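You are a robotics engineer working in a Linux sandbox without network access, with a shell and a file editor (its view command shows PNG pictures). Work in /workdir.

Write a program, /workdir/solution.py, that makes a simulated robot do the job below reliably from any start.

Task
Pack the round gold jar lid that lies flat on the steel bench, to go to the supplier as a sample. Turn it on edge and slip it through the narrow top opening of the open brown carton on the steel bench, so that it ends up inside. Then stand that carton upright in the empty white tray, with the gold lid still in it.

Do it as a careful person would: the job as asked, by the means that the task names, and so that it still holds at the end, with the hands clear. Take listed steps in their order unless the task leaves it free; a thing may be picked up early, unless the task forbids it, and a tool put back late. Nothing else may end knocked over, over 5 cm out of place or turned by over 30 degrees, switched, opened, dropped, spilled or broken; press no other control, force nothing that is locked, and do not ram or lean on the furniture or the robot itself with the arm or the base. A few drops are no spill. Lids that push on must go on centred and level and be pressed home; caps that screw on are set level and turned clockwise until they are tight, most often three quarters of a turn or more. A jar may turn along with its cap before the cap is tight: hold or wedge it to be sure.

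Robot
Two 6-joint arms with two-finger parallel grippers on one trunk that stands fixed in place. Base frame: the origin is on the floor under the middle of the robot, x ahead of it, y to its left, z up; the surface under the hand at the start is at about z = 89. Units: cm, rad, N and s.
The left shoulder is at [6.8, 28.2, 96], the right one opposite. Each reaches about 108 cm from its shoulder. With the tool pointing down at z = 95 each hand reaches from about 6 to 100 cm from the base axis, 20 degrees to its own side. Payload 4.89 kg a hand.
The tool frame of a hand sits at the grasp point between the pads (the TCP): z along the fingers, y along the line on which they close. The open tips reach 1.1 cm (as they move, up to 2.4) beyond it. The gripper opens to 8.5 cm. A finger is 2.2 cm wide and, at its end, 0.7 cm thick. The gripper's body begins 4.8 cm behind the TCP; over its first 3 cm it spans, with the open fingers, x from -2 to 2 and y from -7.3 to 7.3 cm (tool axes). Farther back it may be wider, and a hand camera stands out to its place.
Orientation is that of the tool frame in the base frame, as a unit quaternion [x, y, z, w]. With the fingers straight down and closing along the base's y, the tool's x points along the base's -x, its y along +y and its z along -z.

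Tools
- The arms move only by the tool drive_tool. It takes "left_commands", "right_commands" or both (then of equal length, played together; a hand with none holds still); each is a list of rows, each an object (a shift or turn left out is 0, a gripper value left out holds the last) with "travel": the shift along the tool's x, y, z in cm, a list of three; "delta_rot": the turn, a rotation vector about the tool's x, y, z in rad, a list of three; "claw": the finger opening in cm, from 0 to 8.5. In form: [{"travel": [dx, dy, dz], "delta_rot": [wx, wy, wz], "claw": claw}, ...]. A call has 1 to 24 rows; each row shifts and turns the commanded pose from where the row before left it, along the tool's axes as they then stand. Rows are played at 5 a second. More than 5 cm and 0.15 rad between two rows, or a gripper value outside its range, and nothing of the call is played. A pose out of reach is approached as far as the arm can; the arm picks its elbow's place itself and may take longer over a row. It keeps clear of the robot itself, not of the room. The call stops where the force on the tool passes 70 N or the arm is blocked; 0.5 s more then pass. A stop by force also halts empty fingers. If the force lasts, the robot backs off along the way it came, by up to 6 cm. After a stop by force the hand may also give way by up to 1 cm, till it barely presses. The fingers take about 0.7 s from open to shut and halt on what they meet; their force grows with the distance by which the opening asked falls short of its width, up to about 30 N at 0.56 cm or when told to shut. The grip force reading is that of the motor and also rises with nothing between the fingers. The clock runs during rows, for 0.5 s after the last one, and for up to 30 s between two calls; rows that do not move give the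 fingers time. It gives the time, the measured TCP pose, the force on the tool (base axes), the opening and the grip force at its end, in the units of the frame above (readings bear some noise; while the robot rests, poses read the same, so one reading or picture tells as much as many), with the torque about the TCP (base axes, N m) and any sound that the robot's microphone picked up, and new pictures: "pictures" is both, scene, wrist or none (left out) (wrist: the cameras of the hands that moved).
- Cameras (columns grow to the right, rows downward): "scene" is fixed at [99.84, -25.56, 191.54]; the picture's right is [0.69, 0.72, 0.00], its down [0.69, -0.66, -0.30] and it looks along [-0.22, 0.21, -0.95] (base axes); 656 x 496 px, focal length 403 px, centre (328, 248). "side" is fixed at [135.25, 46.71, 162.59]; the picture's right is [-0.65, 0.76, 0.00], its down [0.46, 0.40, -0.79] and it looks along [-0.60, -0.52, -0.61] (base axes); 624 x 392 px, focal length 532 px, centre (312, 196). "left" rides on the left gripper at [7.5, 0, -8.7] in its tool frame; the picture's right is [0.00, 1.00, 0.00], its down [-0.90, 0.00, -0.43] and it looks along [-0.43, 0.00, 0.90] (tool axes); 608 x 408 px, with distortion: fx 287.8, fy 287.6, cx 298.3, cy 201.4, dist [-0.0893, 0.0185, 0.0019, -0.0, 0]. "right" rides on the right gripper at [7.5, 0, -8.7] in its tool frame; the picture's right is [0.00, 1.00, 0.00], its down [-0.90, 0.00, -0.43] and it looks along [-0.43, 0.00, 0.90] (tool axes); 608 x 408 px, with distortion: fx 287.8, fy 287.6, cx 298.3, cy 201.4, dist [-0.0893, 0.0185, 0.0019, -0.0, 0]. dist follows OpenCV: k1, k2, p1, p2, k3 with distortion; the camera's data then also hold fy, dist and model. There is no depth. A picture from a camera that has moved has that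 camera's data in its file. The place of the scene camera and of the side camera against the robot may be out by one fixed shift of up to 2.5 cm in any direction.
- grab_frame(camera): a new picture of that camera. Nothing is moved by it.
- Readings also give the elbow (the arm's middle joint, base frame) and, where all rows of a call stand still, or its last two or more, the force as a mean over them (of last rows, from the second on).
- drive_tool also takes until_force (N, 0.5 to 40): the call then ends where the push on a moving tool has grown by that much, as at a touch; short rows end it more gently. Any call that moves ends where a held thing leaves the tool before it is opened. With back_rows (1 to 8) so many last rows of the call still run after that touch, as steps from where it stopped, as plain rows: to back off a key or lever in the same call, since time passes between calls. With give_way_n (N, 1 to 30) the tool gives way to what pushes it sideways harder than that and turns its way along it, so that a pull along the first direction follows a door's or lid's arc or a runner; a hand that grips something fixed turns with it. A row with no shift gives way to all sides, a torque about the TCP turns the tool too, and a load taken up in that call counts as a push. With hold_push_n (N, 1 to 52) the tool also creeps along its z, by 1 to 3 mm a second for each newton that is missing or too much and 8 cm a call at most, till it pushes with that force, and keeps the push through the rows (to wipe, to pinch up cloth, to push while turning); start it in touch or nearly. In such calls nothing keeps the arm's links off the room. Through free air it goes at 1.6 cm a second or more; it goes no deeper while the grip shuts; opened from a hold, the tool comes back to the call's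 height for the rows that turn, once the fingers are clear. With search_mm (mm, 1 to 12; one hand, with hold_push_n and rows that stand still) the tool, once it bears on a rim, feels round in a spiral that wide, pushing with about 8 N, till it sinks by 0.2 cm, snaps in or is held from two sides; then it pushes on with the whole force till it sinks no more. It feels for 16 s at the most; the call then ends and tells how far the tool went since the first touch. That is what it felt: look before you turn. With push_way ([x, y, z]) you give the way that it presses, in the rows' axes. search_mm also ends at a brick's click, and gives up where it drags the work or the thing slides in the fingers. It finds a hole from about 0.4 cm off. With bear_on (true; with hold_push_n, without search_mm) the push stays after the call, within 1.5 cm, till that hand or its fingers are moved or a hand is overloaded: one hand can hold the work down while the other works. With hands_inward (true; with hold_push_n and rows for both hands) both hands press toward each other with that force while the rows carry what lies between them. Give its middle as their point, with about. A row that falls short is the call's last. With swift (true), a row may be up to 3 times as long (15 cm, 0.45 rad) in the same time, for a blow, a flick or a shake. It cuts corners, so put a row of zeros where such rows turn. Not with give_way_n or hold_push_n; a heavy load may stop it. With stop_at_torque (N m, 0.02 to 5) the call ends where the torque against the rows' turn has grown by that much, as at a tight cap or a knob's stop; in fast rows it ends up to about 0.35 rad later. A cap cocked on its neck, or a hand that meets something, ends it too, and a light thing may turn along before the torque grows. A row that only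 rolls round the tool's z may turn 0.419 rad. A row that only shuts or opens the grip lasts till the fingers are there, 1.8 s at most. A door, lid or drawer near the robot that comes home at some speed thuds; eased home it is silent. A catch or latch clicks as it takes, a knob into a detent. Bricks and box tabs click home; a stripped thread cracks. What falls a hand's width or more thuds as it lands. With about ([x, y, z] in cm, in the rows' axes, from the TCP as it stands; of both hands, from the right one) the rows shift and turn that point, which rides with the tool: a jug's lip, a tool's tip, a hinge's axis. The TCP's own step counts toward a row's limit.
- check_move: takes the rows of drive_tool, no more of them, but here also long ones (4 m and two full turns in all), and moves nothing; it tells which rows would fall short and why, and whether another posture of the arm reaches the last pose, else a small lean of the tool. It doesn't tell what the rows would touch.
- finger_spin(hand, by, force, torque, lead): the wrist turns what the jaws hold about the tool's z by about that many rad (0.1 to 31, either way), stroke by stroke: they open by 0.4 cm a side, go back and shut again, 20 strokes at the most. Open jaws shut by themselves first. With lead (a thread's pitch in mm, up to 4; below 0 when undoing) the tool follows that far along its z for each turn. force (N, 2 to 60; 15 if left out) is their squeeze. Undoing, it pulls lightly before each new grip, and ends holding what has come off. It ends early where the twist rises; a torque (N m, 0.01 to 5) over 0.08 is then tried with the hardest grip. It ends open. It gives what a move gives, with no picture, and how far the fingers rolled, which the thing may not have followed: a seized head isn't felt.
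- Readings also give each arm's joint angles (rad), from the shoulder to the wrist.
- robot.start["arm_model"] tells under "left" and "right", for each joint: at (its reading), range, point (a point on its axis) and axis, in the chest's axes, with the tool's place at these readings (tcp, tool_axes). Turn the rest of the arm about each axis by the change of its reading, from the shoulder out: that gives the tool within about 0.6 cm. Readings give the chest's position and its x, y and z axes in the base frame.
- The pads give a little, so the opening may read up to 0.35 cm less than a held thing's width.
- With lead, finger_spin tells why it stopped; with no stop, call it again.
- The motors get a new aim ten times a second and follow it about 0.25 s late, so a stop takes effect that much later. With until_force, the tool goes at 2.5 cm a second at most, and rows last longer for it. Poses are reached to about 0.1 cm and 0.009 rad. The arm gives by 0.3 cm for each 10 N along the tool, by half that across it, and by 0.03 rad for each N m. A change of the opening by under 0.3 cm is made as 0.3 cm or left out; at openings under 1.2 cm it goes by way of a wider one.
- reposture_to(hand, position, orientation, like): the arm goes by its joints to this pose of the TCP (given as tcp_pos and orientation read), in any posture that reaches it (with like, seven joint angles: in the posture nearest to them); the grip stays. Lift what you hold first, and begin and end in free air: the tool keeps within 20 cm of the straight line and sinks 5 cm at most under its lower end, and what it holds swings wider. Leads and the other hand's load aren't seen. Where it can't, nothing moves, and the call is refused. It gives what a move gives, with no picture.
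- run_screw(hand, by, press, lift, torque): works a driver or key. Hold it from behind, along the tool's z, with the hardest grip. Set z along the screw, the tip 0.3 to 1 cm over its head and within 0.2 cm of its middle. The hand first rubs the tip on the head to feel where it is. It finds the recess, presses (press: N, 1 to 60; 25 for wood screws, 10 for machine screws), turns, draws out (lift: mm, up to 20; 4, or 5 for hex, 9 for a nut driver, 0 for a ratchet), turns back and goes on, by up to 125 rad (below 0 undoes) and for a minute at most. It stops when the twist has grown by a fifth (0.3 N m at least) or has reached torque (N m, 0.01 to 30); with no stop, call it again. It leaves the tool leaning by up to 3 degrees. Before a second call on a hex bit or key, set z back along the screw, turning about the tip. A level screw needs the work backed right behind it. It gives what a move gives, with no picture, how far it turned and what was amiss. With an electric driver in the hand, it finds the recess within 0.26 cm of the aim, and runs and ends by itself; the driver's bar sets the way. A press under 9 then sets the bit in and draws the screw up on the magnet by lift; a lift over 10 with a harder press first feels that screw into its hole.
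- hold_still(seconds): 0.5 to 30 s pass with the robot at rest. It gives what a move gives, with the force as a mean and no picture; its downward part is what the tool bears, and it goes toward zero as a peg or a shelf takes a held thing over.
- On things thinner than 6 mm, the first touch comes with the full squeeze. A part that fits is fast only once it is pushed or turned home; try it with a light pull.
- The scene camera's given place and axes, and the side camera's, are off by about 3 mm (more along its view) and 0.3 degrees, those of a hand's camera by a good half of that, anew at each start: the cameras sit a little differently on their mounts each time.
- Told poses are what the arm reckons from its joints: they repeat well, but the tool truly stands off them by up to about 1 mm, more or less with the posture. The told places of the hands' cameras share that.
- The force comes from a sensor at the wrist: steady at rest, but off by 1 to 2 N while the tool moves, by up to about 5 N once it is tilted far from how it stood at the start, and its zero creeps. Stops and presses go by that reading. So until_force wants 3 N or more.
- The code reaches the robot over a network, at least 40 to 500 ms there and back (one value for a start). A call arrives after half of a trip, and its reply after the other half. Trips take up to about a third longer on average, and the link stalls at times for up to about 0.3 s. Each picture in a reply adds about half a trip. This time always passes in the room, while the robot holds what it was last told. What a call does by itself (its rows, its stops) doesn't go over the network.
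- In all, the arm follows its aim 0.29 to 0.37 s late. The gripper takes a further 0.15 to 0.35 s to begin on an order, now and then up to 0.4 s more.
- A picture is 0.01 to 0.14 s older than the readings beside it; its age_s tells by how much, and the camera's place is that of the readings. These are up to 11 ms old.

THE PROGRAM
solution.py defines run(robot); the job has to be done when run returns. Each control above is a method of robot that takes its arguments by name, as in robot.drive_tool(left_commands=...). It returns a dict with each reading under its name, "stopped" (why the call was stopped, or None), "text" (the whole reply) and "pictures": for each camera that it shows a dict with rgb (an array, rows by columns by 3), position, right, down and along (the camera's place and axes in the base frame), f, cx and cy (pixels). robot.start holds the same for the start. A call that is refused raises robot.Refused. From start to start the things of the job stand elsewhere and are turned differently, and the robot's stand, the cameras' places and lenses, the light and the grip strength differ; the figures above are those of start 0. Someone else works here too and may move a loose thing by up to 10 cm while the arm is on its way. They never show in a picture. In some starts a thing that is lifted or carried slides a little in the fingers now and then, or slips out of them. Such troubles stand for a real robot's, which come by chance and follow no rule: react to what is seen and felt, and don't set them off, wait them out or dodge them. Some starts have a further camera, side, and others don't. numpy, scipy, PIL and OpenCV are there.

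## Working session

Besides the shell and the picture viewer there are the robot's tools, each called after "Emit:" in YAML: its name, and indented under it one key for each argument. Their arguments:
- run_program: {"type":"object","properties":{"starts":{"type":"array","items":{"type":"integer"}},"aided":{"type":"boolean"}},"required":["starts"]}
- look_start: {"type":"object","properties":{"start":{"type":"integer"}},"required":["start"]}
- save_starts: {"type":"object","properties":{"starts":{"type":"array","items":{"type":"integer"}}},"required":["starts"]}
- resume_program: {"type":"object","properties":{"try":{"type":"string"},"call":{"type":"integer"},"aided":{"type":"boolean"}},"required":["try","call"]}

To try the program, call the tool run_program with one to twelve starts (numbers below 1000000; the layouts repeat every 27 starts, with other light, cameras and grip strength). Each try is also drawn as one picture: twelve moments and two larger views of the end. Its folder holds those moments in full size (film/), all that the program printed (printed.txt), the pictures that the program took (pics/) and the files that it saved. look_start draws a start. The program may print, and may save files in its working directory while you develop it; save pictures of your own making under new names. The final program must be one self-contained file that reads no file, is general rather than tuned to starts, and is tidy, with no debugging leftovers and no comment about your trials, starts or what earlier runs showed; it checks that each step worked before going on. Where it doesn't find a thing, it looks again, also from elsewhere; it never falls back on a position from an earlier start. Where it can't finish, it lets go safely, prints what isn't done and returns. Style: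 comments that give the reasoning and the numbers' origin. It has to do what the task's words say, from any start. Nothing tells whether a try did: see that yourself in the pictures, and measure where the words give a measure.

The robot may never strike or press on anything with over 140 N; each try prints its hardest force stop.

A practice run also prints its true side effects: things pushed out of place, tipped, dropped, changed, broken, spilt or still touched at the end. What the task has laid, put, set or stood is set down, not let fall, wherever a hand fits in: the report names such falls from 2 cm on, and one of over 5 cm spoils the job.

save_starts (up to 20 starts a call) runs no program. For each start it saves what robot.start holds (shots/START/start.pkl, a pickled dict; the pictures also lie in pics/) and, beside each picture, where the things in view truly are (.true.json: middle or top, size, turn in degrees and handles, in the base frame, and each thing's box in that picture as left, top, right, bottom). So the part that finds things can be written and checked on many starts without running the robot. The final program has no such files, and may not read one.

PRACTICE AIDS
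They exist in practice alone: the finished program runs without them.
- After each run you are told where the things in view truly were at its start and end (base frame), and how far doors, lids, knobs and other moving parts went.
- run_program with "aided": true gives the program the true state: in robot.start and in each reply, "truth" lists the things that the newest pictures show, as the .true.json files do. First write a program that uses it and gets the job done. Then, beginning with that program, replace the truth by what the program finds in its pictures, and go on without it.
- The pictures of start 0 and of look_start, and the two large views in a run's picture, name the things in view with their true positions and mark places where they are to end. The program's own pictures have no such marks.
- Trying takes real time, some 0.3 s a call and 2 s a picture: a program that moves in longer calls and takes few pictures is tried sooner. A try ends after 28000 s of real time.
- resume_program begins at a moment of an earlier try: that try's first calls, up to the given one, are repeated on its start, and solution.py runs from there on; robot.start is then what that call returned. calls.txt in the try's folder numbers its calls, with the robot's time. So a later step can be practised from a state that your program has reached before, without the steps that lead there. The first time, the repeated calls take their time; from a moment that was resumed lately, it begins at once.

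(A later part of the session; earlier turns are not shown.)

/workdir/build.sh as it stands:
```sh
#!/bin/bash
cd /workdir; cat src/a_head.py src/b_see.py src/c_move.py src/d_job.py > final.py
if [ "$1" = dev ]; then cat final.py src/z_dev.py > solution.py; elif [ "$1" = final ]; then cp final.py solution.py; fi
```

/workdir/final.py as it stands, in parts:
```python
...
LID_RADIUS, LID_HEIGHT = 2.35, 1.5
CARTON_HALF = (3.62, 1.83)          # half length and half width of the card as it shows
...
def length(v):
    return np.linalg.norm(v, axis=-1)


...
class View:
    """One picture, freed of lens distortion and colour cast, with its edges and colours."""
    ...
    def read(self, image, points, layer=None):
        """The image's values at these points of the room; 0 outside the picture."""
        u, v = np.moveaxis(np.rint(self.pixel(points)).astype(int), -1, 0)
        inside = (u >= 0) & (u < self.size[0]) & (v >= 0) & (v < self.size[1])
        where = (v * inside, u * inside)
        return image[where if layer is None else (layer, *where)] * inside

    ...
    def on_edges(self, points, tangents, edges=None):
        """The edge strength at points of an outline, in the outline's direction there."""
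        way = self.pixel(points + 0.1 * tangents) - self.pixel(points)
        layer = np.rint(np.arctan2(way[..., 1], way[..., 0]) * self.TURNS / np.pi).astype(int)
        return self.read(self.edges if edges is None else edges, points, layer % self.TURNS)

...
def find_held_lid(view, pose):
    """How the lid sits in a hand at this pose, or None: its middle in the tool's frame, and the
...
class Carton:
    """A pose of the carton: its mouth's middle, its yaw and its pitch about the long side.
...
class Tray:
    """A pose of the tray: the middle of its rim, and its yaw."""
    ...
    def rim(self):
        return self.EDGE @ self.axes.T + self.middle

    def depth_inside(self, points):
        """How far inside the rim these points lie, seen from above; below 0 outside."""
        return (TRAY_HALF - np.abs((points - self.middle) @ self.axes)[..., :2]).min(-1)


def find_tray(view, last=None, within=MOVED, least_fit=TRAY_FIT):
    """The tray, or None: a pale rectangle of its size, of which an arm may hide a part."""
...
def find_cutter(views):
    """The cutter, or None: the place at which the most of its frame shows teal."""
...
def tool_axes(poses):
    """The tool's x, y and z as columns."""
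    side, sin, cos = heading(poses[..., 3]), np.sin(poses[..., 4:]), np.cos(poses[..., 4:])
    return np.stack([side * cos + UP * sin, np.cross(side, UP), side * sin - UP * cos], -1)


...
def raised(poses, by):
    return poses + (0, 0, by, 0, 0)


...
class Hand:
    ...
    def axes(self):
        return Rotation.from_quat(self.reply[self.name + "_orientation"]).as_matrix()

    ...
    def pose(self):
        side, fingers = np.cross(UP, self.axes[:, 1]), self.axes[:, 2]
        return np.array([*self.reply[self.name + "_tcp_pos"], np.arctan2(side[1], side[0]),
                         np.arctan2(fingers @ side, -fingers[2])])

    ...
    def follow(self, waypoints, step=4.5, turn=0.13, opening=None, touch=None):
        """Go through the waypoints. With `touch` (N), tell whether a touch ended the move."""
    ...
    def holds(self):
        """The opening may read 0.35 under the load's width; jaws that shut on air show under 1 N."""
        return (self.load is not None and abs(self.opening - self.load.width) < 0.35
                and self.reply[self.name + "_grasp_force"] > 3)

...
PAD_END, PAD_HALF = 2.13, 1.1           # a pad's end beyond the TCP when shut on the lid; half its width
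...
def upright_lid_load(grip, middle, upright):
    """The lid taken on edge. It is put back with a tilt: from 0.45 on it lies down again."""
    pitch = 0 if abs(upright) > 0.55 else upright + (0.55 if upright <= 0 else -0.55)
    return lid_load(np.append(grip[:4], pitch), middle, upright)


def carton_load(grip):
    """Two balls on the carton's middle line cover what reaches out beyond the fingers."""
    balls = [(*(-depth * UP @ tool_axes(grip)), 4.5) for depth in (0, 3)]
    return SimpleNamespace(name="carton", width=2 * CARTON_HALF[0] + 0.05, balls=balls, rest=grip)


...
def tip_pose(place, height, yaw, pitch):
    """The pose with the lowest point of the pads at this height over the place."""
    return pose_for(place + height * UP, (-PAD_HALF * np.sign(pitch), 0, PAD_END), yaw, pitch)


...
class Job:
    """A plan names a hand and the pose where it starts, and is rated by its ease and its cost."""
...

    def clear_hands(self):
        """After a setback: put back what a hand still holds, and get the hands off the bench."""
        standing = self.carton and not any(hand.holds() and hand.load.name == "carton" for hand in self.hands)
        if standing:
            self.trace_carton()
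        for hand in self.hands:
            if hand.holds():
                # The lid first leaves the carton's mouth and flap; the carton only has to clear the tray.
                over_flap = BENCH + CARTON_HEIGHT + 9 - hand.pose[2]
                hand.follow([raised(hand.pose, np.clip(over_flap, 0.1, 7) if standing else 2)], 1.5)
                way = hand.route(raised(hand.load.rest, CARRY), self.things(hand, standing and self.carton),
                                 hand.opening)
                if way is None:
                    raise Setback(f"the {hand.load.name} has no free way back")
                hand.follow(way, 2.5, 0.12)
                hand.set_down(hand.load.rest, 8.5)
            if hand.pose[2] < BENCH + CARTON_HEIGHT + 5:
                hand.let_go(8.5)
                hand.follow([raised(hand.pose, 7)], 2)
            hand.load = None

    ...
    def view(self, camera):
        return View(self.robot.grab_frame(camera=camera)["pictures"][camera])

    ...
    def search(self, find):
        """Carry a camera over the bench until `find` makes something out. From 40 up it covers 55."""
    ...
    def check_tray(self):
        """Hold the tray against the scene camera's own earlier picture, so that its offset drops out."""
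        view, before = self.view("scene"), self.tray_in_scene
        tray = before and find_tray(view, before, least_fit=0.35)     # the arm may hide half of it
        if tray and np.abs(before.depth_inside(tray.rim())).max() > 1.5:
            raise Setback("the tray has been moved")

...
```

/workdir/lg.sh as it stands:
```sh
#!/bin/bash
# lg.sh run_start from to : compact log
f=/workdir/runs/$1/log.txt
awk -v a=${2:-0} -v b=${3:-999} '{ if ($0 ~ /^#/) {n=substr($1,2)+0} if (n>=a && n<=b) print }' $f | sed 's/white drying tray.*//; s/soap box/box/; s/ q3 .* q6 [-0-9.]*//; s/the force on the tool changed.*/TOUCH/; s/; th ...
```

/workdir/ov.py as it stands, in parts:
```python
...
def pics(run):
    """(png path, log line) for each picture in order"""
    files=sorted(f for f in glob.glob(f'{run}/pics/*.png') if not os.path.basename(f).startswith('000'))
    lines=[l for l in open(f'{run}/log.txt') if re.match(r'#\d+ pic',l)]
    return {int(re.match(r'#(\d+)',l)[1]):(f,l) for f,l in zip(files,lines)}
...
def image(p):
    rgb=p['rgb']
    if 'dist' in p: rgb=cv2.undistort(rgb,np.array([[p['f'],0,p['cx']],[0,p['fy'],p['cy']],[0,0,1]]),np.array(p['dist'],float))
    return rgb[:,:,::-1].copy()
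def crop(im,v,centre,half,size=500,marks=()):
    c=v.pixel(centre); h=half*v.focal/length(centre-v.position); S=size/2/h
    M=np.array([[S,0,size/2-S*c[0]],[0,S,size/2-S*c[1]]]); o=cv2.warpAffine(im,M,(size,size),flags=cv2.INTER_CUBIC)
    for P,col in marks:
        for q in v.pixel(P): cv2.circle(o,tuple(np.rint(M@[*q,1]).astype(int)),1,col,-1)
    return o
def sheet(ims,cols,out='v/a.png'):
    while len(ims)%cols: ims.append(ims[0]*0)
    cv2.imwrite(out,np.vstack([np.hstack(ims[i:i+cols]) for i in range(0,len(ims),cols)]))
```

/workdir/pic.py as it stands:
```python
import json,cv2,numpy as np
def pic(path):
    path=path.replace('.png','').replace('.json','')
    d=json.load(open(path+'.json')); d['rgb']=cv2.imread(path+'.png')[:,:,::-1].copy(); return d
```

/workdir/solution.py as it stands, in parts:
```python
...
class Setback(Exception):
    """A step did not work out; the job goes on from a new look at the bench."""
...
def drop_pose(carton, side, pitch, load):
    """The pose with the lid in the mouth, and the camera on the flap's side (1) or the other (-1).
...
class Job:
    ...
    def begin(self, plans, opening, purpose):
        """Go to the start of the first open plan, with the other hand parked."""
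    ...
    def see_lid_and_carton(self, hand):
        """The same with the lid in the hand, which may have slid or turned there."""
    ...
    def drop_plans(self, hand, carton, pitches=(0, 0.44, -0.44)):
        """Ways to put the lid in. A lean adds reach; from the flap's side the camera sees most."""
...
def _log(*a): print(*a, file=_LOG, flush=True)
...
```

```bash
cd /workdir && grep 'find_tray' runs/028_start26/log.txt | sed -n '14,26p' | cut -c1-60; ./lg.sh 028_start7 128 150 | cut -c1-120 | grep -v find_tray; grep -n 'find_standing_lid \[\|thud' runs/028_start7/log.txt | sed 's/ F\[.*q6//' | cut -c1-100 | tail -16
```

```text
    find_tray [100.6, -38.7, 91.1] y90  0.3s
    find_tray [99.3, -38.7, 91.1] y91  1.9s
    find_tray [98.1, -37.9, 91.1] y91  0.1s
    find_tray [100.6, -38.7, 91.1] y90  0.4s
    find_tray [99.3, -38.7, 91.1] y91  1.4s
    find_tray [98.0, -37.9, 91.1] y91  0.0s
    find_tray [100.6, -38.7, 91.1] y90  0.3s
    find_tray [99.3, -38.7, 91.1] y91  1.7s
    find_tray [98.1, -37.8, 91.1] y92  0.1s
    find_tray [100.6, -38.7, 91.1] y90  0.4s
    find_tray [99.3, -38.7, 91.1] y91  2.0s
    find_tray [98.0, -37.9, 91.1] y92  0.1s
    find_tray [100.6, -38.7, 91.1] y90  0.3s
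#128 t235.4 left n1 p[70.29, 16.96, 91.47] o5.72 g0.1 F[-0.1, -0.4, 0.4]   
#129 pic scene
    find_carton [65.21, -2.32, 99.0] y-88 f0.58 gold 0.0 
#130 t238.9 left n3 p[70.29, 16.96, 91.47] o4.68 g25.7 F[-0.1, -0.9, 0.3]   
#131 t240.4 left n3 p[70.29, 16.95, 96.34] o4.68 g25.5 F[0.1, -0.4, -0.4]   
#132 t243.7 left n12 p[69.21, 12.69, 96.32] o4.68 g25.4 F[-0.2, 0.0, 0.1]   
#133 t247.2 left n10 p[68.14, 9.29, 108.3] o5.56 g0.0 F[-0.1, 0.4, -0.3] thud  
#134 t250.4 left n12 p[68.14, 9.29, 108.31] o5.56 g0.0 F[-0.3, 0.3, 0.2] thud  
#135 t251.6 left n2 p[68.17, 9.27, 112.35] o5.56 g0.1 F[-0.5, -0.1, 0.2]   
!! SETBACK test drop
#136 pic scene
    find_carton [65.21, -2.32, 99.0] y-88 f0.59 gold 0.0 
#137 t255.4 left n10 p[54.07, 44.89, 128.28] o5.56 g0.1 F[0.3, -0.3, -0.6]   
#138 pic scene
#139 pic right
#140 pic left
#141 pic side
    find_carton [65.22, -2.32, 99.0] y-88 f0.58 gold 0.0 
    find_lid None
    find_standing_lid [51.63, 6.48, 89.0] y4
>> look into the carton 74 ('right', 'ease 3.5')
#142 t264.0 right n12 p[63.66, 3.66, 108.11] o8.52 g0.2 F[-0.4, -0.1, -0.1]   
#143 pic right
    find_carton [64.96, -3.32, 99.0] y-89 f0.50 gold 0.0 
RESULT tilt 0.0 off [-14.4, 4.4, 9.3] v_inplane 0.0 v_up 2.4 EDGE d 17.8 at [52.0, 6.0, 89.0]
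>> take the lid 20 ('right', 'yaw 0.1', 'pitch 0.0', 'ease 3.5')
#144 t268.1 right n11 p[51.67, 6.5, 101.61] o7.04 g0.0 F[0.1, 0.4, 0.5]   
#145 pic right
    find_lid None
    find_standing_lid None
!! SETBACK things are not where they should be to take the lid
#146 pic scene
    find_carton [65.21, -2.32, 99.0] y-88 f0.63 gold 0.0 
#147 t271.5 right n3 p[51.69, 6.48, 101.6] o8.52 g0.1 F[0.2, 0.4, 0.3]   
#148 t273.2 right n4 p[51.62, 6.44, 108.62] o8.52 g0.0 F[0.2, -0.2, -0.1]   
#149 t278.2 right n21 p[53.93, -44.84, 127.96] o8.52 g0.1 F[-0.6, 0.6, 0.1]   
#150 pic scene
100:#66 t119.6 left n7 p[65.18, 6.35, 104.98] o5.6 g0.0 0.363 thud  
202:#133 t247.2 left n10 p[68.14, 9.29, 108.3] o5.56 g0.0 0.321 thud  
203:#134 t250.4 left n12 p[68.14, 9.29, 108.31] o5.56 g0.0 0.321 thud  
217:    find_standing_lid [51.63, 6.48, 89.0] y4 0.2s
242:    find_standing_lid [51.61, 8.52, 89.0] y1 0.2s
267:    find_standing_lid [51.65, 8.71, 89.0] y1 0.2s
291:    find_standing_lid [51.63, 7.26, 89.0] y1 0.2s
315:    find_standing_lid [51.62, 6.42, 89.0] y4 0.2s
339:    find_standing_lid [51.63, 6.89, 89.0] y2 0.2s
363:    find_standing_lid [51.68, 8.75, 89.0] y1 0.2s
388:    find_standing_lid [51.6, 7.12, 89.0] y1 0.2s
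429:    find_standing_lid [51.6, 6.18, 89.0] y1 0.2s
449:    find_standing_lid [51.56, 6.57, 89.0] y4 0.2s
473:    find_standing_lid [51.59, 7.22, 89.0] y-1 0.2s
497:    find_standing_lid [51.64, 6.4, 89.0] y4 0.2s
521:    find_standing_lid [51.59, 8.37, 89.0] y-1 0.2s
```

```bash
cd /workdir && cat > t_o.py <<'E'
from ov import *
run='runs/028_start7'; P=pics(run); ims=[]
for n in (138,145,150):
    p=pic(P[n][0]); v=View(p); ims.append(crop(image(p),v,np.array([51.6,7,91]),10,330))
run='runs/028_start26'; P=pics(run)
L=open(run+'/log.txt').read().split('\n')
sv=[n for n in P if 'scene' in P[n][1] and n<171 and n+1 in P and 'right' in P[n+1][1]]
out=[]
for n in (sv[0],sv[-1],171):
    p=pic(P[n][0]); v=View(p); t=find_tray(v) or find_tray(v,out[-1],least_fit=.35); out.append(t)
    print(n,t.pose.round(2), v.on_edges(t.rim(),t.TANGENT@t.axes.T).mean())
    ims.append(crop(image(p),v,np.array([99,-38,91]),24,330,[(t.rim(),(0,0,255))]))
sheet(ims,3)
E
python3 t_o.py
```

```text
3 [100.4  -38.7   91.1    1.58   0.  ] 0.6509686
158 [ 99.3 -38.7  91.1   1.6   0. ] 0.65588194
171 [100.6  -38.7   91.1    1.58   0.  ] 0.5232366
```

View /workdir/v/a.png

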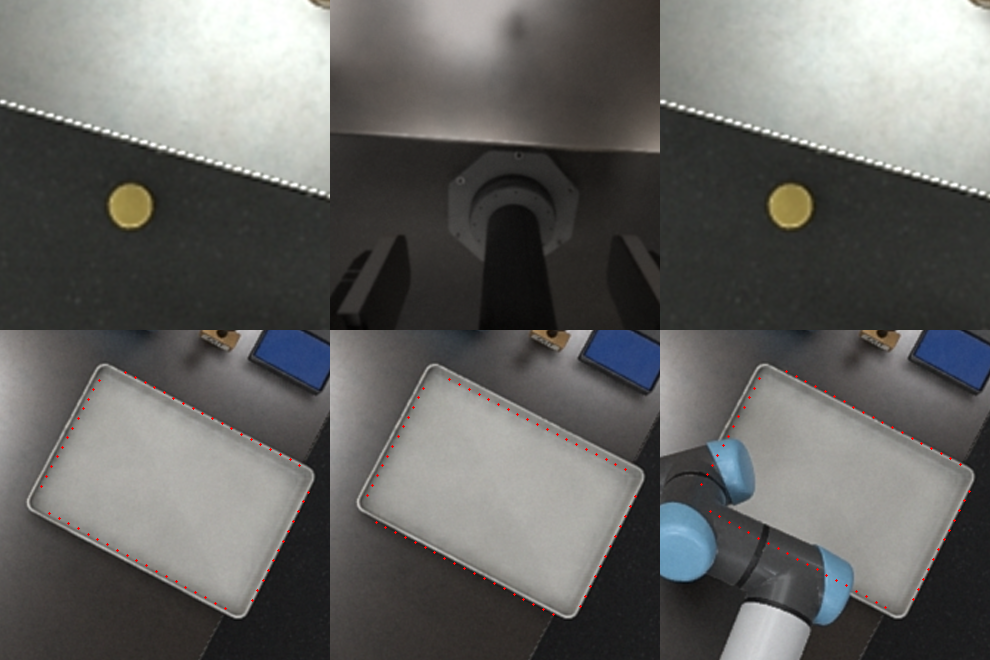

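```bash
cd /workdir && cat > t_trj.py <<'E'
import glob,re,os
from final import *
R=[]
for run in sorted(glob.glob('runs/0[12][0-9]_*')):
    if not os.path.exists(run+'/log.txt') or run[5:8] in('025',) or int(run[5:8])<15: continue
    L=open(run+'/log.txt').read().split('\n'); before=None; fresh=False
    for i,l in enumerate(L):
        if re.match(r'#\d+ pic left',l) and re.match(r'#\d+ pic right',L[i-1]) and re.match(r'#\d+ pic scene',L[i-2]): fresh=True
        m=re.search(r'find_tray (\[.*?\]) y(\S+)',l)
        if not m: continue
        t=Tray([*eval(m[1]),np.radians(float(m[2])),0])
        if fresh: before,fresh=t,False
        elif before and 'pic scene' in L[i-1]: R.append((round(float(np.abs(before.depth_inside(t.rim())).max()),2),run[5:]))
R.sort(reverse=True); print(len(R),R[:14])
E
python3 t_trj.py
python3 - <<'E'
p='/workdir/src/d_job.py'; s=open(p).read()
a='''        if tray and np.abs(before.depth_inside(tray.rim())).max() > 1.5:
'''
b='''        # The outline may settle on the rim or on the floor's edge, 1.3 further in; that is no move.
        if tray and np.abs(before.depth_inside(tray.rim())).max() > 2:
'''
assert a in s; s=s.replace(a,b)
a='''    def clear_hands(self):
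'''
b='''    def catch_lid(self, hand):
        """Take a lid anew that has slipped onto a rim and is kept there by the fingertips alone.

        It would roll off if the jaws opened at once, so they feel their way down its sides.
        """
        load, seat = hand.load, find_held_lid(self.view(hand.name), hand.pose)
        if seat is None or seat[0][2] > PAD_END + LID_RADIUS:
            return
        slip = tool_axes(hand.pose) @ (seat[0] - load.middle)
        if length(slip[:2]) < 1:
            deep = raised(hand.pose, slip[2])
            for opening in (4.1, 4.4, 5.1):     # 0.3 is the jaws' least step
                hand.grip(opening)
                hand.follow([deep], 0.2, touch=3)
            hand.grip(3.8)

    def clear_hands(self):
'''
assert a in s; s=s.replace(a,b)
a='''        for hand in self.hands:
            if hand.holds():
                # The lid first'''
b='''        for hand in self.hands:
            if hand.load and hand.load.upright is not None and not hand.holds():
                self.catch_lid(hand)
            if hand.holds():
                # The lid first'''
assert a in s; s=s.replace(a,b)
a='''width=2 * CARTON_HALF[0] + 0.05, balls=balls, rest=grip)'''
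b='''width=2 * CARTON_HALF[0] + 0.05, balls=balls, rest=grip, upright=None)'''
assert a in s; s=s.replace(a,b)
open(p,'w').write(s)
E
ls shots | head -3; cat data.py
python3 - <<'E'
import pickle,sys
sys.path.insert(0,'/workdir')
from data import load
st=load(15)[0]
open('/workdir/src/y_resume.py','w').write('''
# ---- development: go on from the moment at which the lid had slipped
_MODEL = %r
_init = Job.__init__
def _init2(s, robot):
    robot.start.setdefault('arm_model', _MODEL); robot.start['pictures'] = dict(scene=0, left=0, right=0, side=0)
    _init(s, robot)
    s.carton = Carton([74.3, 3.0, 99, np.radians(-98), 0]); s.tray = Tray([86.3, -24.8, 91.1, np.radians(68), 0])
    s.cutter = find_cutter([s.view('scene')])
    grip = tip_pose(np.array([73, 20, 89.]), 0.4, np.radians(-120), 0)
    s.hands[0].load = upright_lid_load(grip, np.array([0, 0, 0.18]), 0)
Job.__init__ = _init2
''' % (st['arm_model'],))
E
./build.sh dev && cat src/y_resume.py >> solution.py
```

```text
229 [(1.78, '028_start26'), (1.54, '028_start26'), (1.54, '028_start26'), (1.54, '028_start26'), (1.54, '028_start26'), (1.3, '028_start26'), (1.18, '018_start306'), (1.16, '024_start331'), (1.16, '022_start15'), (1.15, '019_start313'), (1.11, '018_start311'), (1.04, '018_start309'), (1.02, '018_start305'), (0.94, '015_start213')]
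0
1
10
import json,glob,pickle,numpy as np,os
def load(i):
    T={}
    for f in glob.glob(f'/workdir/shots/{i}/pics/*.true.json'):
        for t in json.load(open(f))['things']: T[t['name']]=t
    return pickle.load(open(f'/workdir/shots/{i}/start.pkl','rb')),T
```

Emit:
resume_program:
  try: "026_start366"
  call: 29

```text
start 366: the program ran to its end; ended at 174 s after 68 calls; force stops 0; side effects: none; picture: runs/029_start366/film.png
truly, at the start (base frame, cm): lid middle [73.0, 20.0, 89.7], turned -90.0 degrees; box top [74.3, 3.0, 89.4], turned -98.0 degrees; soap box middle [74.3, 3.0, 94.0], turned -98.0 degrees; white drying tray top [86.3, -24.8, 89.4], turned 68.0 degrees; batch card middle [64.0, -36.0, 89.0], turned -87.0 degrees; soap box flap middle [77.7, 2.5, 100.7], turned to 135.0 degrees (shut 0.0, open 135.0); soap cutter handle middle [96.5, 50.0, 104.9], turned to 74.0 degrees (shut 0.0, open 74.0); eleventh wire peg middle [104.1, 35.1, 113.8], turned to -0.0 degrees (shut 0.0, open 360.0); ninth wire peg middle [104.1, 40.9, 113.8], turned to 0.0 degrees (shut 0.0, open 360.0); drying tray middle [86.3, -24.8, 90.1], turned 68.0 degrees
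truly, at the end (base frame, cm): lid middle [85.5, -28.5, 92.2], turned 82.0 degrees; box top [85.1, -27.7, 89.8], turned -97.0 degrees; soap box middle [85.1, -27.7, 94.4], turned -97.0 degrees; white drying tray top [86.3, -24.8, 89.4], turned 68.0 degrees; batch card middle [64.0, -36.0, 89.0], turned -87.0 degrees
truly, parts that move: soap box flap turns from 0 (shut) to 135 (open) degrees: 135 at the start, 135 to 135 on the way, 135 at the end; soap cutter handle turns from 0 (shut) to 74 (open) degrees: 74 at the start, 74 to 74 on the way, 74 at the end; eleventh wire peg turns from 0 (shut) to 360 (open) degrees: -0 at the start, -0 to -0 on the way, -0 at the end; ninth wire peg turns from 0 (shut) to 360 (open) degrees: 0 at the start, 0 to 0 on the way, 0 at the end
Setback: the lid is not between the fingers
Done: the lid is in the carton, which stands in the tray.
```

```bash
cd /workdir; ./lg.sh 029_start366 0 24 | cut -c1-140 | grep -v find_tray
```

```text
#1 pic scene
    find_cutter [100.7, 50.7, 89.0, 0.0, 0.0]
#2 pic scene
    find_carton [75.13, 3.93, 99.0] y-98 f0.51 gold 0.0 
#3 t57.6 left n3 p[74.5, 3.33, 108.0] o4.66 g23.5 F[-0.3, 0.0, -0.1]   
#4 t61.5 left n21 p[73.3, 17.78, 96.39] o3.59 g0.1 F[-0.7, 0.5, -0.3]  stopped in row 17 (left hand): the held thing left the tool
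!! SETBACK the lid is not between the fingers
#5 pic scene
    find_carton [75.13, 3.93, 99.0] y-98 f0.55 gold 0.0 
#6 pic left
    find_held_lid None
#7 t64.6 left n3 p[73.29, 17.77, 96.39] o8.51 g0.0 F[-0.6, 0.9, -0.4]   
#8 t66.2 left n4 p[73.29, 17.76, 103.31] o8.51 g0.1 F[-0.4, 0.4, -0.7]   
#9 t68.9 left n10 p[53.95, 45.04, 128.0] o8.51 g0.0 F[-2.2, -0.9, 0.9]   
#10 pic scene
#11 pic right
#12 pic left
#13 pic side
    find_carton [75.14, 3.91, 99.0] y-98 f0.55 gold 0.0 
    find_lid [73.6, 12.3, 89.0] 
>> look into the carton 51 ('left', 'ease 3.5')
#14 t76.4 left n19 p[69.21, 2.3, 108.11] o8.51 g0.0 F[-0.6, -1.5, 0.5]   
#15 pic left
    find_carton [74.65, 3.02, 99.0] y-97 f0.64 gold 0.0 
>> take the lid 21 ('left', 'yaw 4.7', 'foot [73.4, 17.3, 89.0]', 'turn -1.4', 'pitch 0.0', 'ease 3.0')
#16 t83.7 left n24 p[71.93, 11.25, 108.18] o7.03 g0.0 F[0.1, -0.4, 0.2]   
#17 t89.2 left n24 p[73.44, 16.42, 99.1] o7.03 g0.1 F[-5.8, 2.8, -0.2]   
#18 pic left
    find_lid [72.95, 11.2, 89.0] 
>> take the lid 15 ('left', 'yaw 4.6', 'foot [73.5, 16.2, 89.0]', 'turn -1.4', 'pitch 0.0', 'ease 2.0')
#19 t90.9 left n2 p[73.37, 15.23, 99.22] o7.03 g0.1 F[-5.8, 3.5, -0.7]   
#20 pic left
    find_lid [72.85, 11.1, 89.0] 
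#21 t92.4 left n3 p[72.94, 12.18, 93.14] o7.03 g0.0 F[-6.2, 3.5, -0.1]   
#22 pic left
    find_lid [72.85, 11.25, 89.0] 
#23 pic scene
#24 pic scene
    find_carton [75.15, 3.92, 99.0] y-98 f0.54 gold 0.0 
```

Emit:
resume_program:
  try: "026_start366"
  call: 29
  aided: true

```text
start 366: the program ran to its end; ended at 349 s after 165 calls; force stops 0; side effects: none; picture: runs/030_start366/film.png
truly, at the start (base frame, cm): lid middle [73.0, 20.0, 89.7], turned -90.0 degrees; box top [74.3, 3.0, 89.4], turned -98.0 degrees; soap box middle [74.3, 3.0, 94.0], turned -98.0 degrees; white drying tray top [86.3, -24.8, 89.4], turned 68.0 degrees; batch card middle [64.0, -36.0, 89.0], turned -87.0 degrees; soap box flap middle [77.7, 2.5, 100.7], turned to 135.0 degrees (shut 0.0, open 135.0); soap cutter handle middle [96.5, 50.0, 104.9], turned to 74.0 degrees (shut 0.0, open 74.0); eleventh wire peg middle [104.1, 35.1, 113.8], turned to -0.0 degrees (shut 0.0, open 360.0); ninth wire peg middle [104.1, 40.9, 113.8], turned to 0.0 degrees (shut 0.0, open 360.0); drying tray middle [86.3, -24.8, 90.1], turned 68.0 degrees
truly, at the end (base frame, cm): lid middle [85.9, -23.8, 92.1], turned 63.0 degrees; box top [86.2, -25.0, 89.8], turned -118.0 degrees; soap box middle [86.2, -25.0, 94.4], turned -118.0 degrees; white drying tray top [86.3, -24.8, 89.4], turned 68.0 degrees; batch card middle [64.0, -36.0, 89.0], turned -87.0 degrees
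truly, parts that move: soap box flap turns from 0 (shut) to 135 (open) degrees: 135 at the start, 135 to 135 on the way, 135 at the end; soap cutter handle turns from 0 (shut) to 74 (open) degrees: 74 at the start, 74 to 74 on the way, 74 at the end; eleventh wire peg turns from 0 (shut) to 360 (open) degrees: -0 at the start, -0 to -0 on the way, -0 at the end; ninth wire peg turns from 0 (shut) to 360 (open) degrees: 0 at the start, 0 to 0 on the way, 0 at the end; sixth wire peg turns from 0 (shut) to 360 (open) degrees: 0 at the start, 0 to 0 on the way, 0 at the end; fifth wire peg turns from 0 (shut) to 360 (open) degrees: 0 at the start, 0 to 0 on the way, 0 at the end
Setback: the lid is not between the fingers
Setback: the lid is not between the fingers
Setback: the lid has turned between the fingers
Done: the lid is in the carton, which stands in the tray.
```

```bash
cd /workdir; ./lg.sh 030_start366 0 20 | cut -c1-150 | grep -v find_tray; python3 t_ev.py '030*'
```

```text
#1 pic scene lid: [74.7, 3.1, 103.8] y62.0 t101 box: [74.3, 3.0, 94.0] y-98.0 t0 
    find_cutter [100.7, 50.7, 89.0, 0.0, 0.0]
#2 pic scene lid: [74.7, 3.2, 103.8] y62.0 t101 box: [74.3, 3.0, 94.0] y-98.0 t0 
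    find_carton [75.12, 3.93, 99.0] y-98 f0.52 gold 0.0 err [0.83, 0.93]
#3 t57.5 left n3 p[74.52, 3.27, 107.97] o4.62 g23.7 F[0.1, -0.6, 0.5]   
#4 t62.5 left n21 p[73.03, 20.06, 96.38] o4.62 g23.7 F[-2.2, 2.0, -1.1]   
#5 t66.1 left n20 p[73.0, 19.97, 92.54] o4.62 g23.7 F[-2.3, 1.8, 0.5]  stopped in row 15 (left hand): TOUCH
#6 t68.1 left n3 p[73.0, 19.97, 92.55] o8.51 g0.1 F[-2.3, 2.1, -0.4]   
#7 t69.4 left n3 p[73.0, 19.97, 92.55] o8.51 g0.1 F[-2.3, 1.9, -0.6]   
#8 t70.9 left n4 p[73.03, 20.04, 99.52] o8.51 g0.0 F[-1.9, 1.9, -0.4]   
#9 t74.5 left n14 p[54.14, 44.83, 128.18] o8.51 g0.0 F[-1.6, -0.6, 0.2]   
#10 pic scene lid: [70.5, 16.5, 89.7] y67.0 t180 box: [74.3, 3.0, 94.0] y-98.0 t0 
#11 pic right lid: [70.5, 16.5, 89.7] y67.0 t180 box: [74.3, 3.0, 94.0] y-98.0 t0 
#12 pic left lid: [70.5, 16.5, 89.7] y67.0 t180 box: [74.3, 3.0, 94.0] y-98.0 t0 
#13 pic side lid: [70.5, 16.5, 89.7] y67.0 t180 box: [74.3, 3.0, 94.0] y-98.0 t0 
    find_carton [75.13, 3.92, 99.0] y-98 f0.57 gold 0.0 err [0.83, 0.92]
    find_lid [71.25, 17.45, 89.0] err [0.75, 0.95]
>> look into the carton 51 ('left', 'ease 3.5')
#14 t81.4 left n13 p[73.59, -1.94, 108.23] o8.51 g0.0 F[0.0, -1.5, -0.1]   
#15 pic left lid: [70.5, 16.5, 89.7] y67.0 t180 box: [74.3, 3.0, 94.0] y-98.0 t0 
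    find_carton [74.45, 3.25, 99.0] y-98 f0.65 gold 0.0 err [0.15, 0.25]
>> take the lid 39 ('left', 'yaw 4.5', 'foot [71.3, 17.4, 89.0]', 'turn -1.4', 'pitch 0.0', 'ease 3.5')
#16 t88.2 left n24 p[72.53, 18.68, 108.17] o7.03 g0.1 F[0.0, -0.8, 0.2]   
#17 t92.0 left n15 p[72.22, 21.44, 99.12] o7.03 g0.1 F[-5.3, 4.1, -0.6]   
#18 pic left lid: [70.5, 16.5, 89.7] y67.0 t180 box: [74.3, 3.0, 94.0] y-98.0 t0 
    find_lid [70.5, 16.3, 89.0] err [-0.0, -0.2]
>> take the lid 30 ('left', 'yaw 4.5', 'foot [71.7, 21.2, 89.0]', 'turn -0.7', 'pitch 0.0', 'ease 3.5')
#19 t93.5 left n1 p[71.46, 20.29, 99.16] o7.03 g0.1 F[-5.1, 3.9, -0.4]   
#20 pic left lid: [70.5, 16.5, 89.7] y67.0 t180 box: [74.3, 3.0, 94.0] y-98.0 t0 
    find_lid [70.5, 16.2, 89.0] err [-0.0, -0.3]
030_366 low o4.62 g24 | low o4.74 g24 | DEEP o4.66 g23 OUT#39 +4s h16 d7.0 | low o4.74 g19 OUT#62 +2s h5 d4.0 | low o4.74 g20>o4.62 g24 | DEEP o4.66 g23>o4.62 g22 moved[0.82, 0.02, -1.54]-63 | low o4.66 g24 | DEEP o4.66 g19
```

```bash
cd /workdir && cat > src/y_rim.py <<'E'

# ---- development experiment: stand the lid on the rim, kept by the fingertips only
_put = Job.put_lid_in
_K = [0]
_catch = Job.catch_lid
def _catch2(s, hand):
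    _catch(s, hand); _log('RESULT caught' if hand.holds() else 'RESULT not caught'); s.view(hand.name)
Job.catch_lid = _catch2
def _put2(s, hand):
    _K[0] += 1
    if _K[0] > 2: return _put(s, hand)
    rng = np.random.default_rng()
    plan = s.begin(s.drop_plans(hand, s.carton, [hand.load.upright]), None, 'rim test')
    s.see_lid_and_carton(hand)
    e, end = rng.uniform(-0.3, 0.7), rng.choice([-1, 1])
    pose = drop_pose(s.carton, plan.side, plan.pitch, hand.load) + (*(end * (3.6 + e) * s.carton.axes[:, 0]), 0, 0)
    hand.follow([raised(pose, 3)], 1.5)
    hand.follow([raised(pose, 0.8), raised(pose, -1.5)], 0.15, touch=3)
    base = hand.pose; up = PAD_END - hand.load.middle[2]
    for o, h in ((4.95, 0.45), (4.62, 0.95), (4.3, 1.3), (4.0, 1.55)):
        hand.grip(o); hand.follow([raised(base, up + h)], 0.6)
    hand.grip(3.7)
    _log(f'RIM e {e:.2f} pitch {plan.pitch}'); s.view(hand.name)
    raise Setback('rim test')
Job.put_lid_in = _put2
E
./build.sh dev && cat src/y_rim.py >> solution.py && python3 -c "import ast;ast.parse(open('solution.py').read())"
```

```text
(no output)
```

Emit:
run_program:
  starts: [15,4,11]
  aided: true

```text
start 15: the program ran to its end; ended at 163 s after 85 calls; force stops 0; side effects: none; picture: runs/031_start15/film.png
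truly, at the start (base frame, cm): lid middle [73.0, 20.0, 89.7], turned -90.0 degrees; box top [74.3, 3.0, 89.4], turned -98.0 degrees; soap box middle [74.3, 3.0, 94.0], turned -98.0 degrees; white drying tray top [86.3, -24.8, 89.4], turned 68.0 degrees; batch card middle [64.0, -36.0, 89.0], turned -87.0 degrees; soap box flap middle [77.7, 2.5, 100.7], turned to 135.0 degrees (shut 0.0, open 135.0); drying tray middle [86.3, -24.8, 90.1], turned 68.0 degrees
truly, at the end (base frame, cm): lid middle [86.9, -23.5, 92.2], turned -76.0 degrees; box top [87.2, -22.4, 89.8], turned -75.0 degrees; soap box middle [87.2, -22.4, 94.4], turned -75.0 degrees; white drying tray top [86.3, -24.8, 89.4], turned 68.0 degrees; batch card middle [64.0, -36.0, 89.0], turned -87.0 degrees
truly, parts that move: soap box flap turns from 0 (shut) to 135 (open) degrees: 135 at the start, 135 to 135.1 on the way, 135.1 at the end; soap cutter handle turns from 0 (shut) to 74 (open) degrees: 74 at the start, 74 to 74 on the way, 74 at the end
Setback: rim test
Done: the lid is in the carton, which stands in the tray.

start 4: the program ran to its end; ended at 399 s after 190 calls; force stops 0; side effects: none; picture: runs/031_start4/film.png
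truly, at the start (base frame, cm): lid middle [73.3, 15.0, 89.7], turned -90.0 degrees; box top [77.4, -7.8, 89.4], turned 41.0 degrees; soap box middle [77.4, -7.8, 94.0], turned 41.0 degrees; white drying tray top [91.0, -35.8, 89.4], turned 5.0 degrees; batch card middle [64.0, -41.0, 89.0], turned -87.0 degrees; soap box flap middle [75.1, -5.2, 100.7], turned to 135.0 degrees (shut 0.0, open 135.0); drying tray middle [91.0, -35.8, 90.1], turned 5.0 degrees
truly, at the end (base frame, cm): lid middle [86.8, -37.2, 92.2], turned -138.0 degrees; box top [87.1, -36.6, 89.8], turned 42.0 degrees; soap box middle [87.1, -36.6, 94.4], turned 42.0 degrees; white drying tray top [91.0, -35.8, 89.4], turned 5.0 degrees; batch card middle [64.0, -41.0, 89.0], turned -87.0 degrees; soap box flap middle [84.8, -34.0, 101.1], turned to 135.0 degrees (shut 0.0, open 135.0)
truly, parts that move: soap box flap turns from 0 (shut) to 135 (open) degrees: 135 at the start, 135 to 135 on the way, 135 at the end; eleventh wire peg turns from 0 (shut) to 360 (open) degrees: -0 at the start, -0 to -0 on the way, -0 at the end; soap cutter handle turns from 0 (shut) to 74 (open) degrees: 74 at the start, 74 to 74 on the way, 74 at the end; tenth wire peg turns from 0 (shut) to 360 (open) degrees: -0 at the start, -0 to -0 on the way, -0 at the end; ninth wire peg turns from 0 (shut) to 360 (open) degrees: 0 at the start, 0 to 0 on the way, 0 at the end; eighth wire peg turns from 0 (shut) to 360 (open) degrees: -0 at the start, -0 to -0 on the way, -0 at the end
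Setback: the lid is not between the fingers
Setback: rim test
Setback: the lid is not between the fingers
Done: the lid is in the carton, which stands in the tray.

start 11: the program ran to its end; ended at 731 s after 412 calls; force stops 0; side effects: mica/cap on the floor; picture: runs/031_start11/film.png
truly, at the start (base frame, cm): lid middle [75.0, 18.6, 89.7], turned -90.0 degrees; box top [77.2, -0.4, 89.4], turned -5.0 degrees; soap box middle [77.2, -0.4, 94.0], turned -5.0 degrees; white drying tray top [95.2, -42.0, 89.4], turned 8.0 degrees; batch card middle [69.0, -41.0, 89.0], turned -87.0 degrees; soap box flap middle [77.5, 3.0, 100.7], turned to 135.0 degrees (shut 0.0, open 135.0)
truly, at the end (base frame, cm): box top [76.5, -0.4, 89.4], turned -6.0 degrees; soap box middle [76.5, -0.4, 94.0], turned -6.0 degrees; white drying tray top [95.2, -42.0, 89.4], turned 8.0 degrees; batch card middle [69.0, -41.0, 89.0], turned -87.0 degrees
truly, parts that move: soap box flap turns from 0 (shut) to 135 (open) degrees: 135 at the start, 135 to 135 on the way, 135 at the end; soap cutter handle turns from 0 (shut) to 74 (open) degrees: 74 at the start, 74 to 74 on the way, 74 at the end; eleventh wire peg turns from 0 (shut) to 360 (open) degrees: -0 at the start, -0 to -0 on the way, -0 at the end
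Setback: rim test
Setback: the lid is not to be seen
Setback: the lid is not to be seen
Setback: the lid is not to be seen
Setback: the lid is not to be seen
Setback: the lid is not to be seen
Setback: the lid is not to be seen
Setback: the lid is not to be seen
Setback: the lid is not to be seen
Setback: the lid is not to be seen
Setback: the lid is not to be seen
Setback: the lid is not to be seen
Setback: the lid is not to be seen
Setback: the lid is not to be seen
Not done: the lid is not in the carton, and the carton does not stand in the tray.
```

```bash
cd /workdir && for r in runs/031_*; do echo $r; awk '/^RIM/{p=1} p{print} /^RESULT/{p=0}' $r/log.txt | sed 's/white drying tray.*//; s/ q3 .* q6 [-0-9.]*//; s/stopped in row.*force on the tool changed.*/TOUCH/; s/ [0-9.]*s$//; s/soap box/box/' | grep -v 'pic scene\|find_carton\|SETBACK' | cut -c1-110; done
```

```text
runs/031_start11
RIM e 0.52 pitch 0.44
#44 pic left lid: [19.1, -33.5, 2.4] y154.0 t92 box: [76.5, -0.4, 94.0] y-6.0 t0 
#46 pic left lid: [-8.0, -31.2, 2.4] y175.0 t90 box: [76.5, -0.4, 94.0] y-6.0 t0 
    find_held_lid None
RESULT not caught
runs/031_start15
RIM e -0.20 pitch 0
#44 pic left lid: [73.7, -0.5, 101.3] y89.0 t89 box: [74.3, 3.0, 94.0] y-97.0 t0 
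#46 pic right lid: [73.7, -0.5, 101.3] y89.0 t89 box: [74.3, 3.0, 94.0] y-97.0 t0 
#47 pic left lid: [73.7, -0.5, 101.3] y89.0 t89 box: [74.3, 3.0, 94.0] y-97.0 t0 
#48 pic left lid: [73.7, -0.5, 101.3] y89.0 t89 box: [74.3, 3.0, 94.0] y-97.0 t0 
    find_held_lid [-0.3, -0.02, 3.97] up -5
#49 t88.9 left n3 p[73.85, -0.53, 105.03] o4.08 g0.0 F[-0.1, 0.6, -0.3]   
#50 t90.9 left n20 p[73.79, -0.54, 104.45] o4.08 g0.3 F[0.0, 0.6, 0.6]  TOUCH
#51 t92.3 left n3 p[73.92, -0.55, 104.46] o4.35 g0.0 F[0.0, 0.5, 0.1]   
#52 t94.4 left n17 p[73.91, -0.54, 103.86] o4.48 g3.3 F[-0.2, 0.2, 2.4]  TOUCH
#53 t96.3 left n3 p[73.91, -0.54, 103.87] o5.16 g0.1 F[-0.2, 0.5, 0.3]   
#54 t100.0 left n14 p[73.89, -0.48, 101.2] o5.16 g0.1 F[0.0, 0.5, 0.7]   
#55 t101.9 left n3 p[73.89, -0.48, 101.2] o3.83 g0.1 F[0.2, 0.3, 0.6]   
RESULT not caught
runs/031_start4
RIM e -0.14 pitch 0
#73 pic right lid: [74.8, -10.2, 101.3] y41.0 t90 box: [77.4, -7.8, 94.0] y41.0 t0 
#75 pic right lid: [74.8, -10.2, 101.3] y41.0 t90 box: [77.4, -7.8, 94.0] y41.0 t0 
#76 pic right lid: [74.8, -10.2, 101.3] y41.0 t90 box: [77.4, -7.8, 94.0] y41.0 t0 
    find_held_lid [-0.09, -0.18, 3.89] up -3
#77 t157.4 right n3 p[74.57, -9.95, 105.14] o4.12 g0.0 F[-0.1, 0.0, -0.4]   
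#78 t159.8 right n20 p[74.54, -9.93, 104.37] o4.23 g4.0 F[0.7, -0.1, 0.6]  TOUCH
#79 t162.1 right n3 p[74.53, -9.93, 104.37] o4.4 g0.0 F[0.1, 0.0, 0.2]   
#80 t164.7 right n16 p[74.52, -9.95, 103.3] o4.48 g1.9 F[-0.4, 0.0, 0.1]  TOUCH
#81 t166.5 right n3 p[74.52, -9.95, 103.32] o5.15 g0.0 F[-0.4, -0.3, 0.1]   
#82 t169.8 right n11 p[74.53, -9.96, 101.28] o5.15 g0.0 F[-0.1, -0.2, 0.2]   
#83 t171.7 right n3 p[74.52, -9.96, 101.29] o3.84 g0.0 F[0.0, -0.2, 0.3]   
RESULT not caught
```

```bash
cd /workdir; for r in runs/031_start15 runs/031_start4; do grep -A7 '^RESULT' $r/log.txt | sed 's/white drying tray.*//; s/ q3 .* q6 [-0-9.]*//; s/soap box/box/' | grep 'pic' | head -2 | cut -c1-110; grep -n thud $r/log.txt | cut -c1-40; done; python3 - <<'E'
from ov import *
ims=[]
for run,ns in (('runs/031_start15',(48,56)),('runs/031_start4',(76,84))):
    P=pics(run)
    for n in ns: ims.append(cv2.resize(image(pic(P[n][0]))[100:380,140:460],(280,245)))
sheet(ims,4)
E
```

```text
#56 pic left lid: [74.1, 4.9, 91.8] y-98.0 t90 box: [74.5, 3.8, 94.0] y-95.0 t0 
#60 pic scene lid: [74.1, 4.9, 91.8] y-98.0 t90 box: [74.5, 3.8, 94.0] y-95.0 t0 
#32 pic left lid: [61.4, 19.1, 89.7] y-52.0 t180 box: [77.4, -7.8, 94.0] y41.0 t0 
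#34 pic scene lid: [61.4, 19.1, 89.7] y-52.0 t180 box: [77.4, -7.8, 94.0] y41.0 t0 
```

View /workdir/v/a.png

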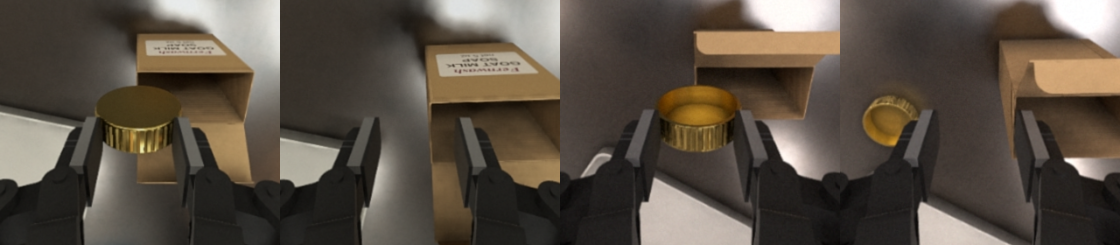

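```bash
cd /workdir && cp src_bak4/d_job.py src/d_job.py && python3 - <<'E'
p='/workdir/src/d_job.py'; s=open(p).read()
a='''        if tray and np.abs(before.depth_inside(tray.rim())).max() > 1.5:
'''
b='''        # The outline may settle on the rim or on the floor's edge, 1.3 further in; that is no move.
        if tray and np.abs(before.depth_inside(tray.rim())).max() > 2:
'''
assert a in s; open(p,'w').write(s.replace(a,b))
E
./build.sh final && diff runs/026_start366/solution.py solution.py; python3 -c "import solution"; awk 'length($0)>116' solution.py; grep -n -i 'open(\|truth\|_log\|debug\|trial\|start [0-9]' solution.py | grep -v 'first_open\|MORPH_OPEN'; md5sum solution.py
```

```text
1089c1089,1090
<         if tray and np.abs(before.depth_inside(tray.rim())).max() > 1.5:
---
>         # The outline may settle on the rim or on the floor's edge, 1.3 further in; that is no move.
>         if tray and np.abs(before.depth_inside(tray.rim())).max() > 2:
0d033e4b06b01bd7c2b4b9e2d73d6a6a  solution.py
```

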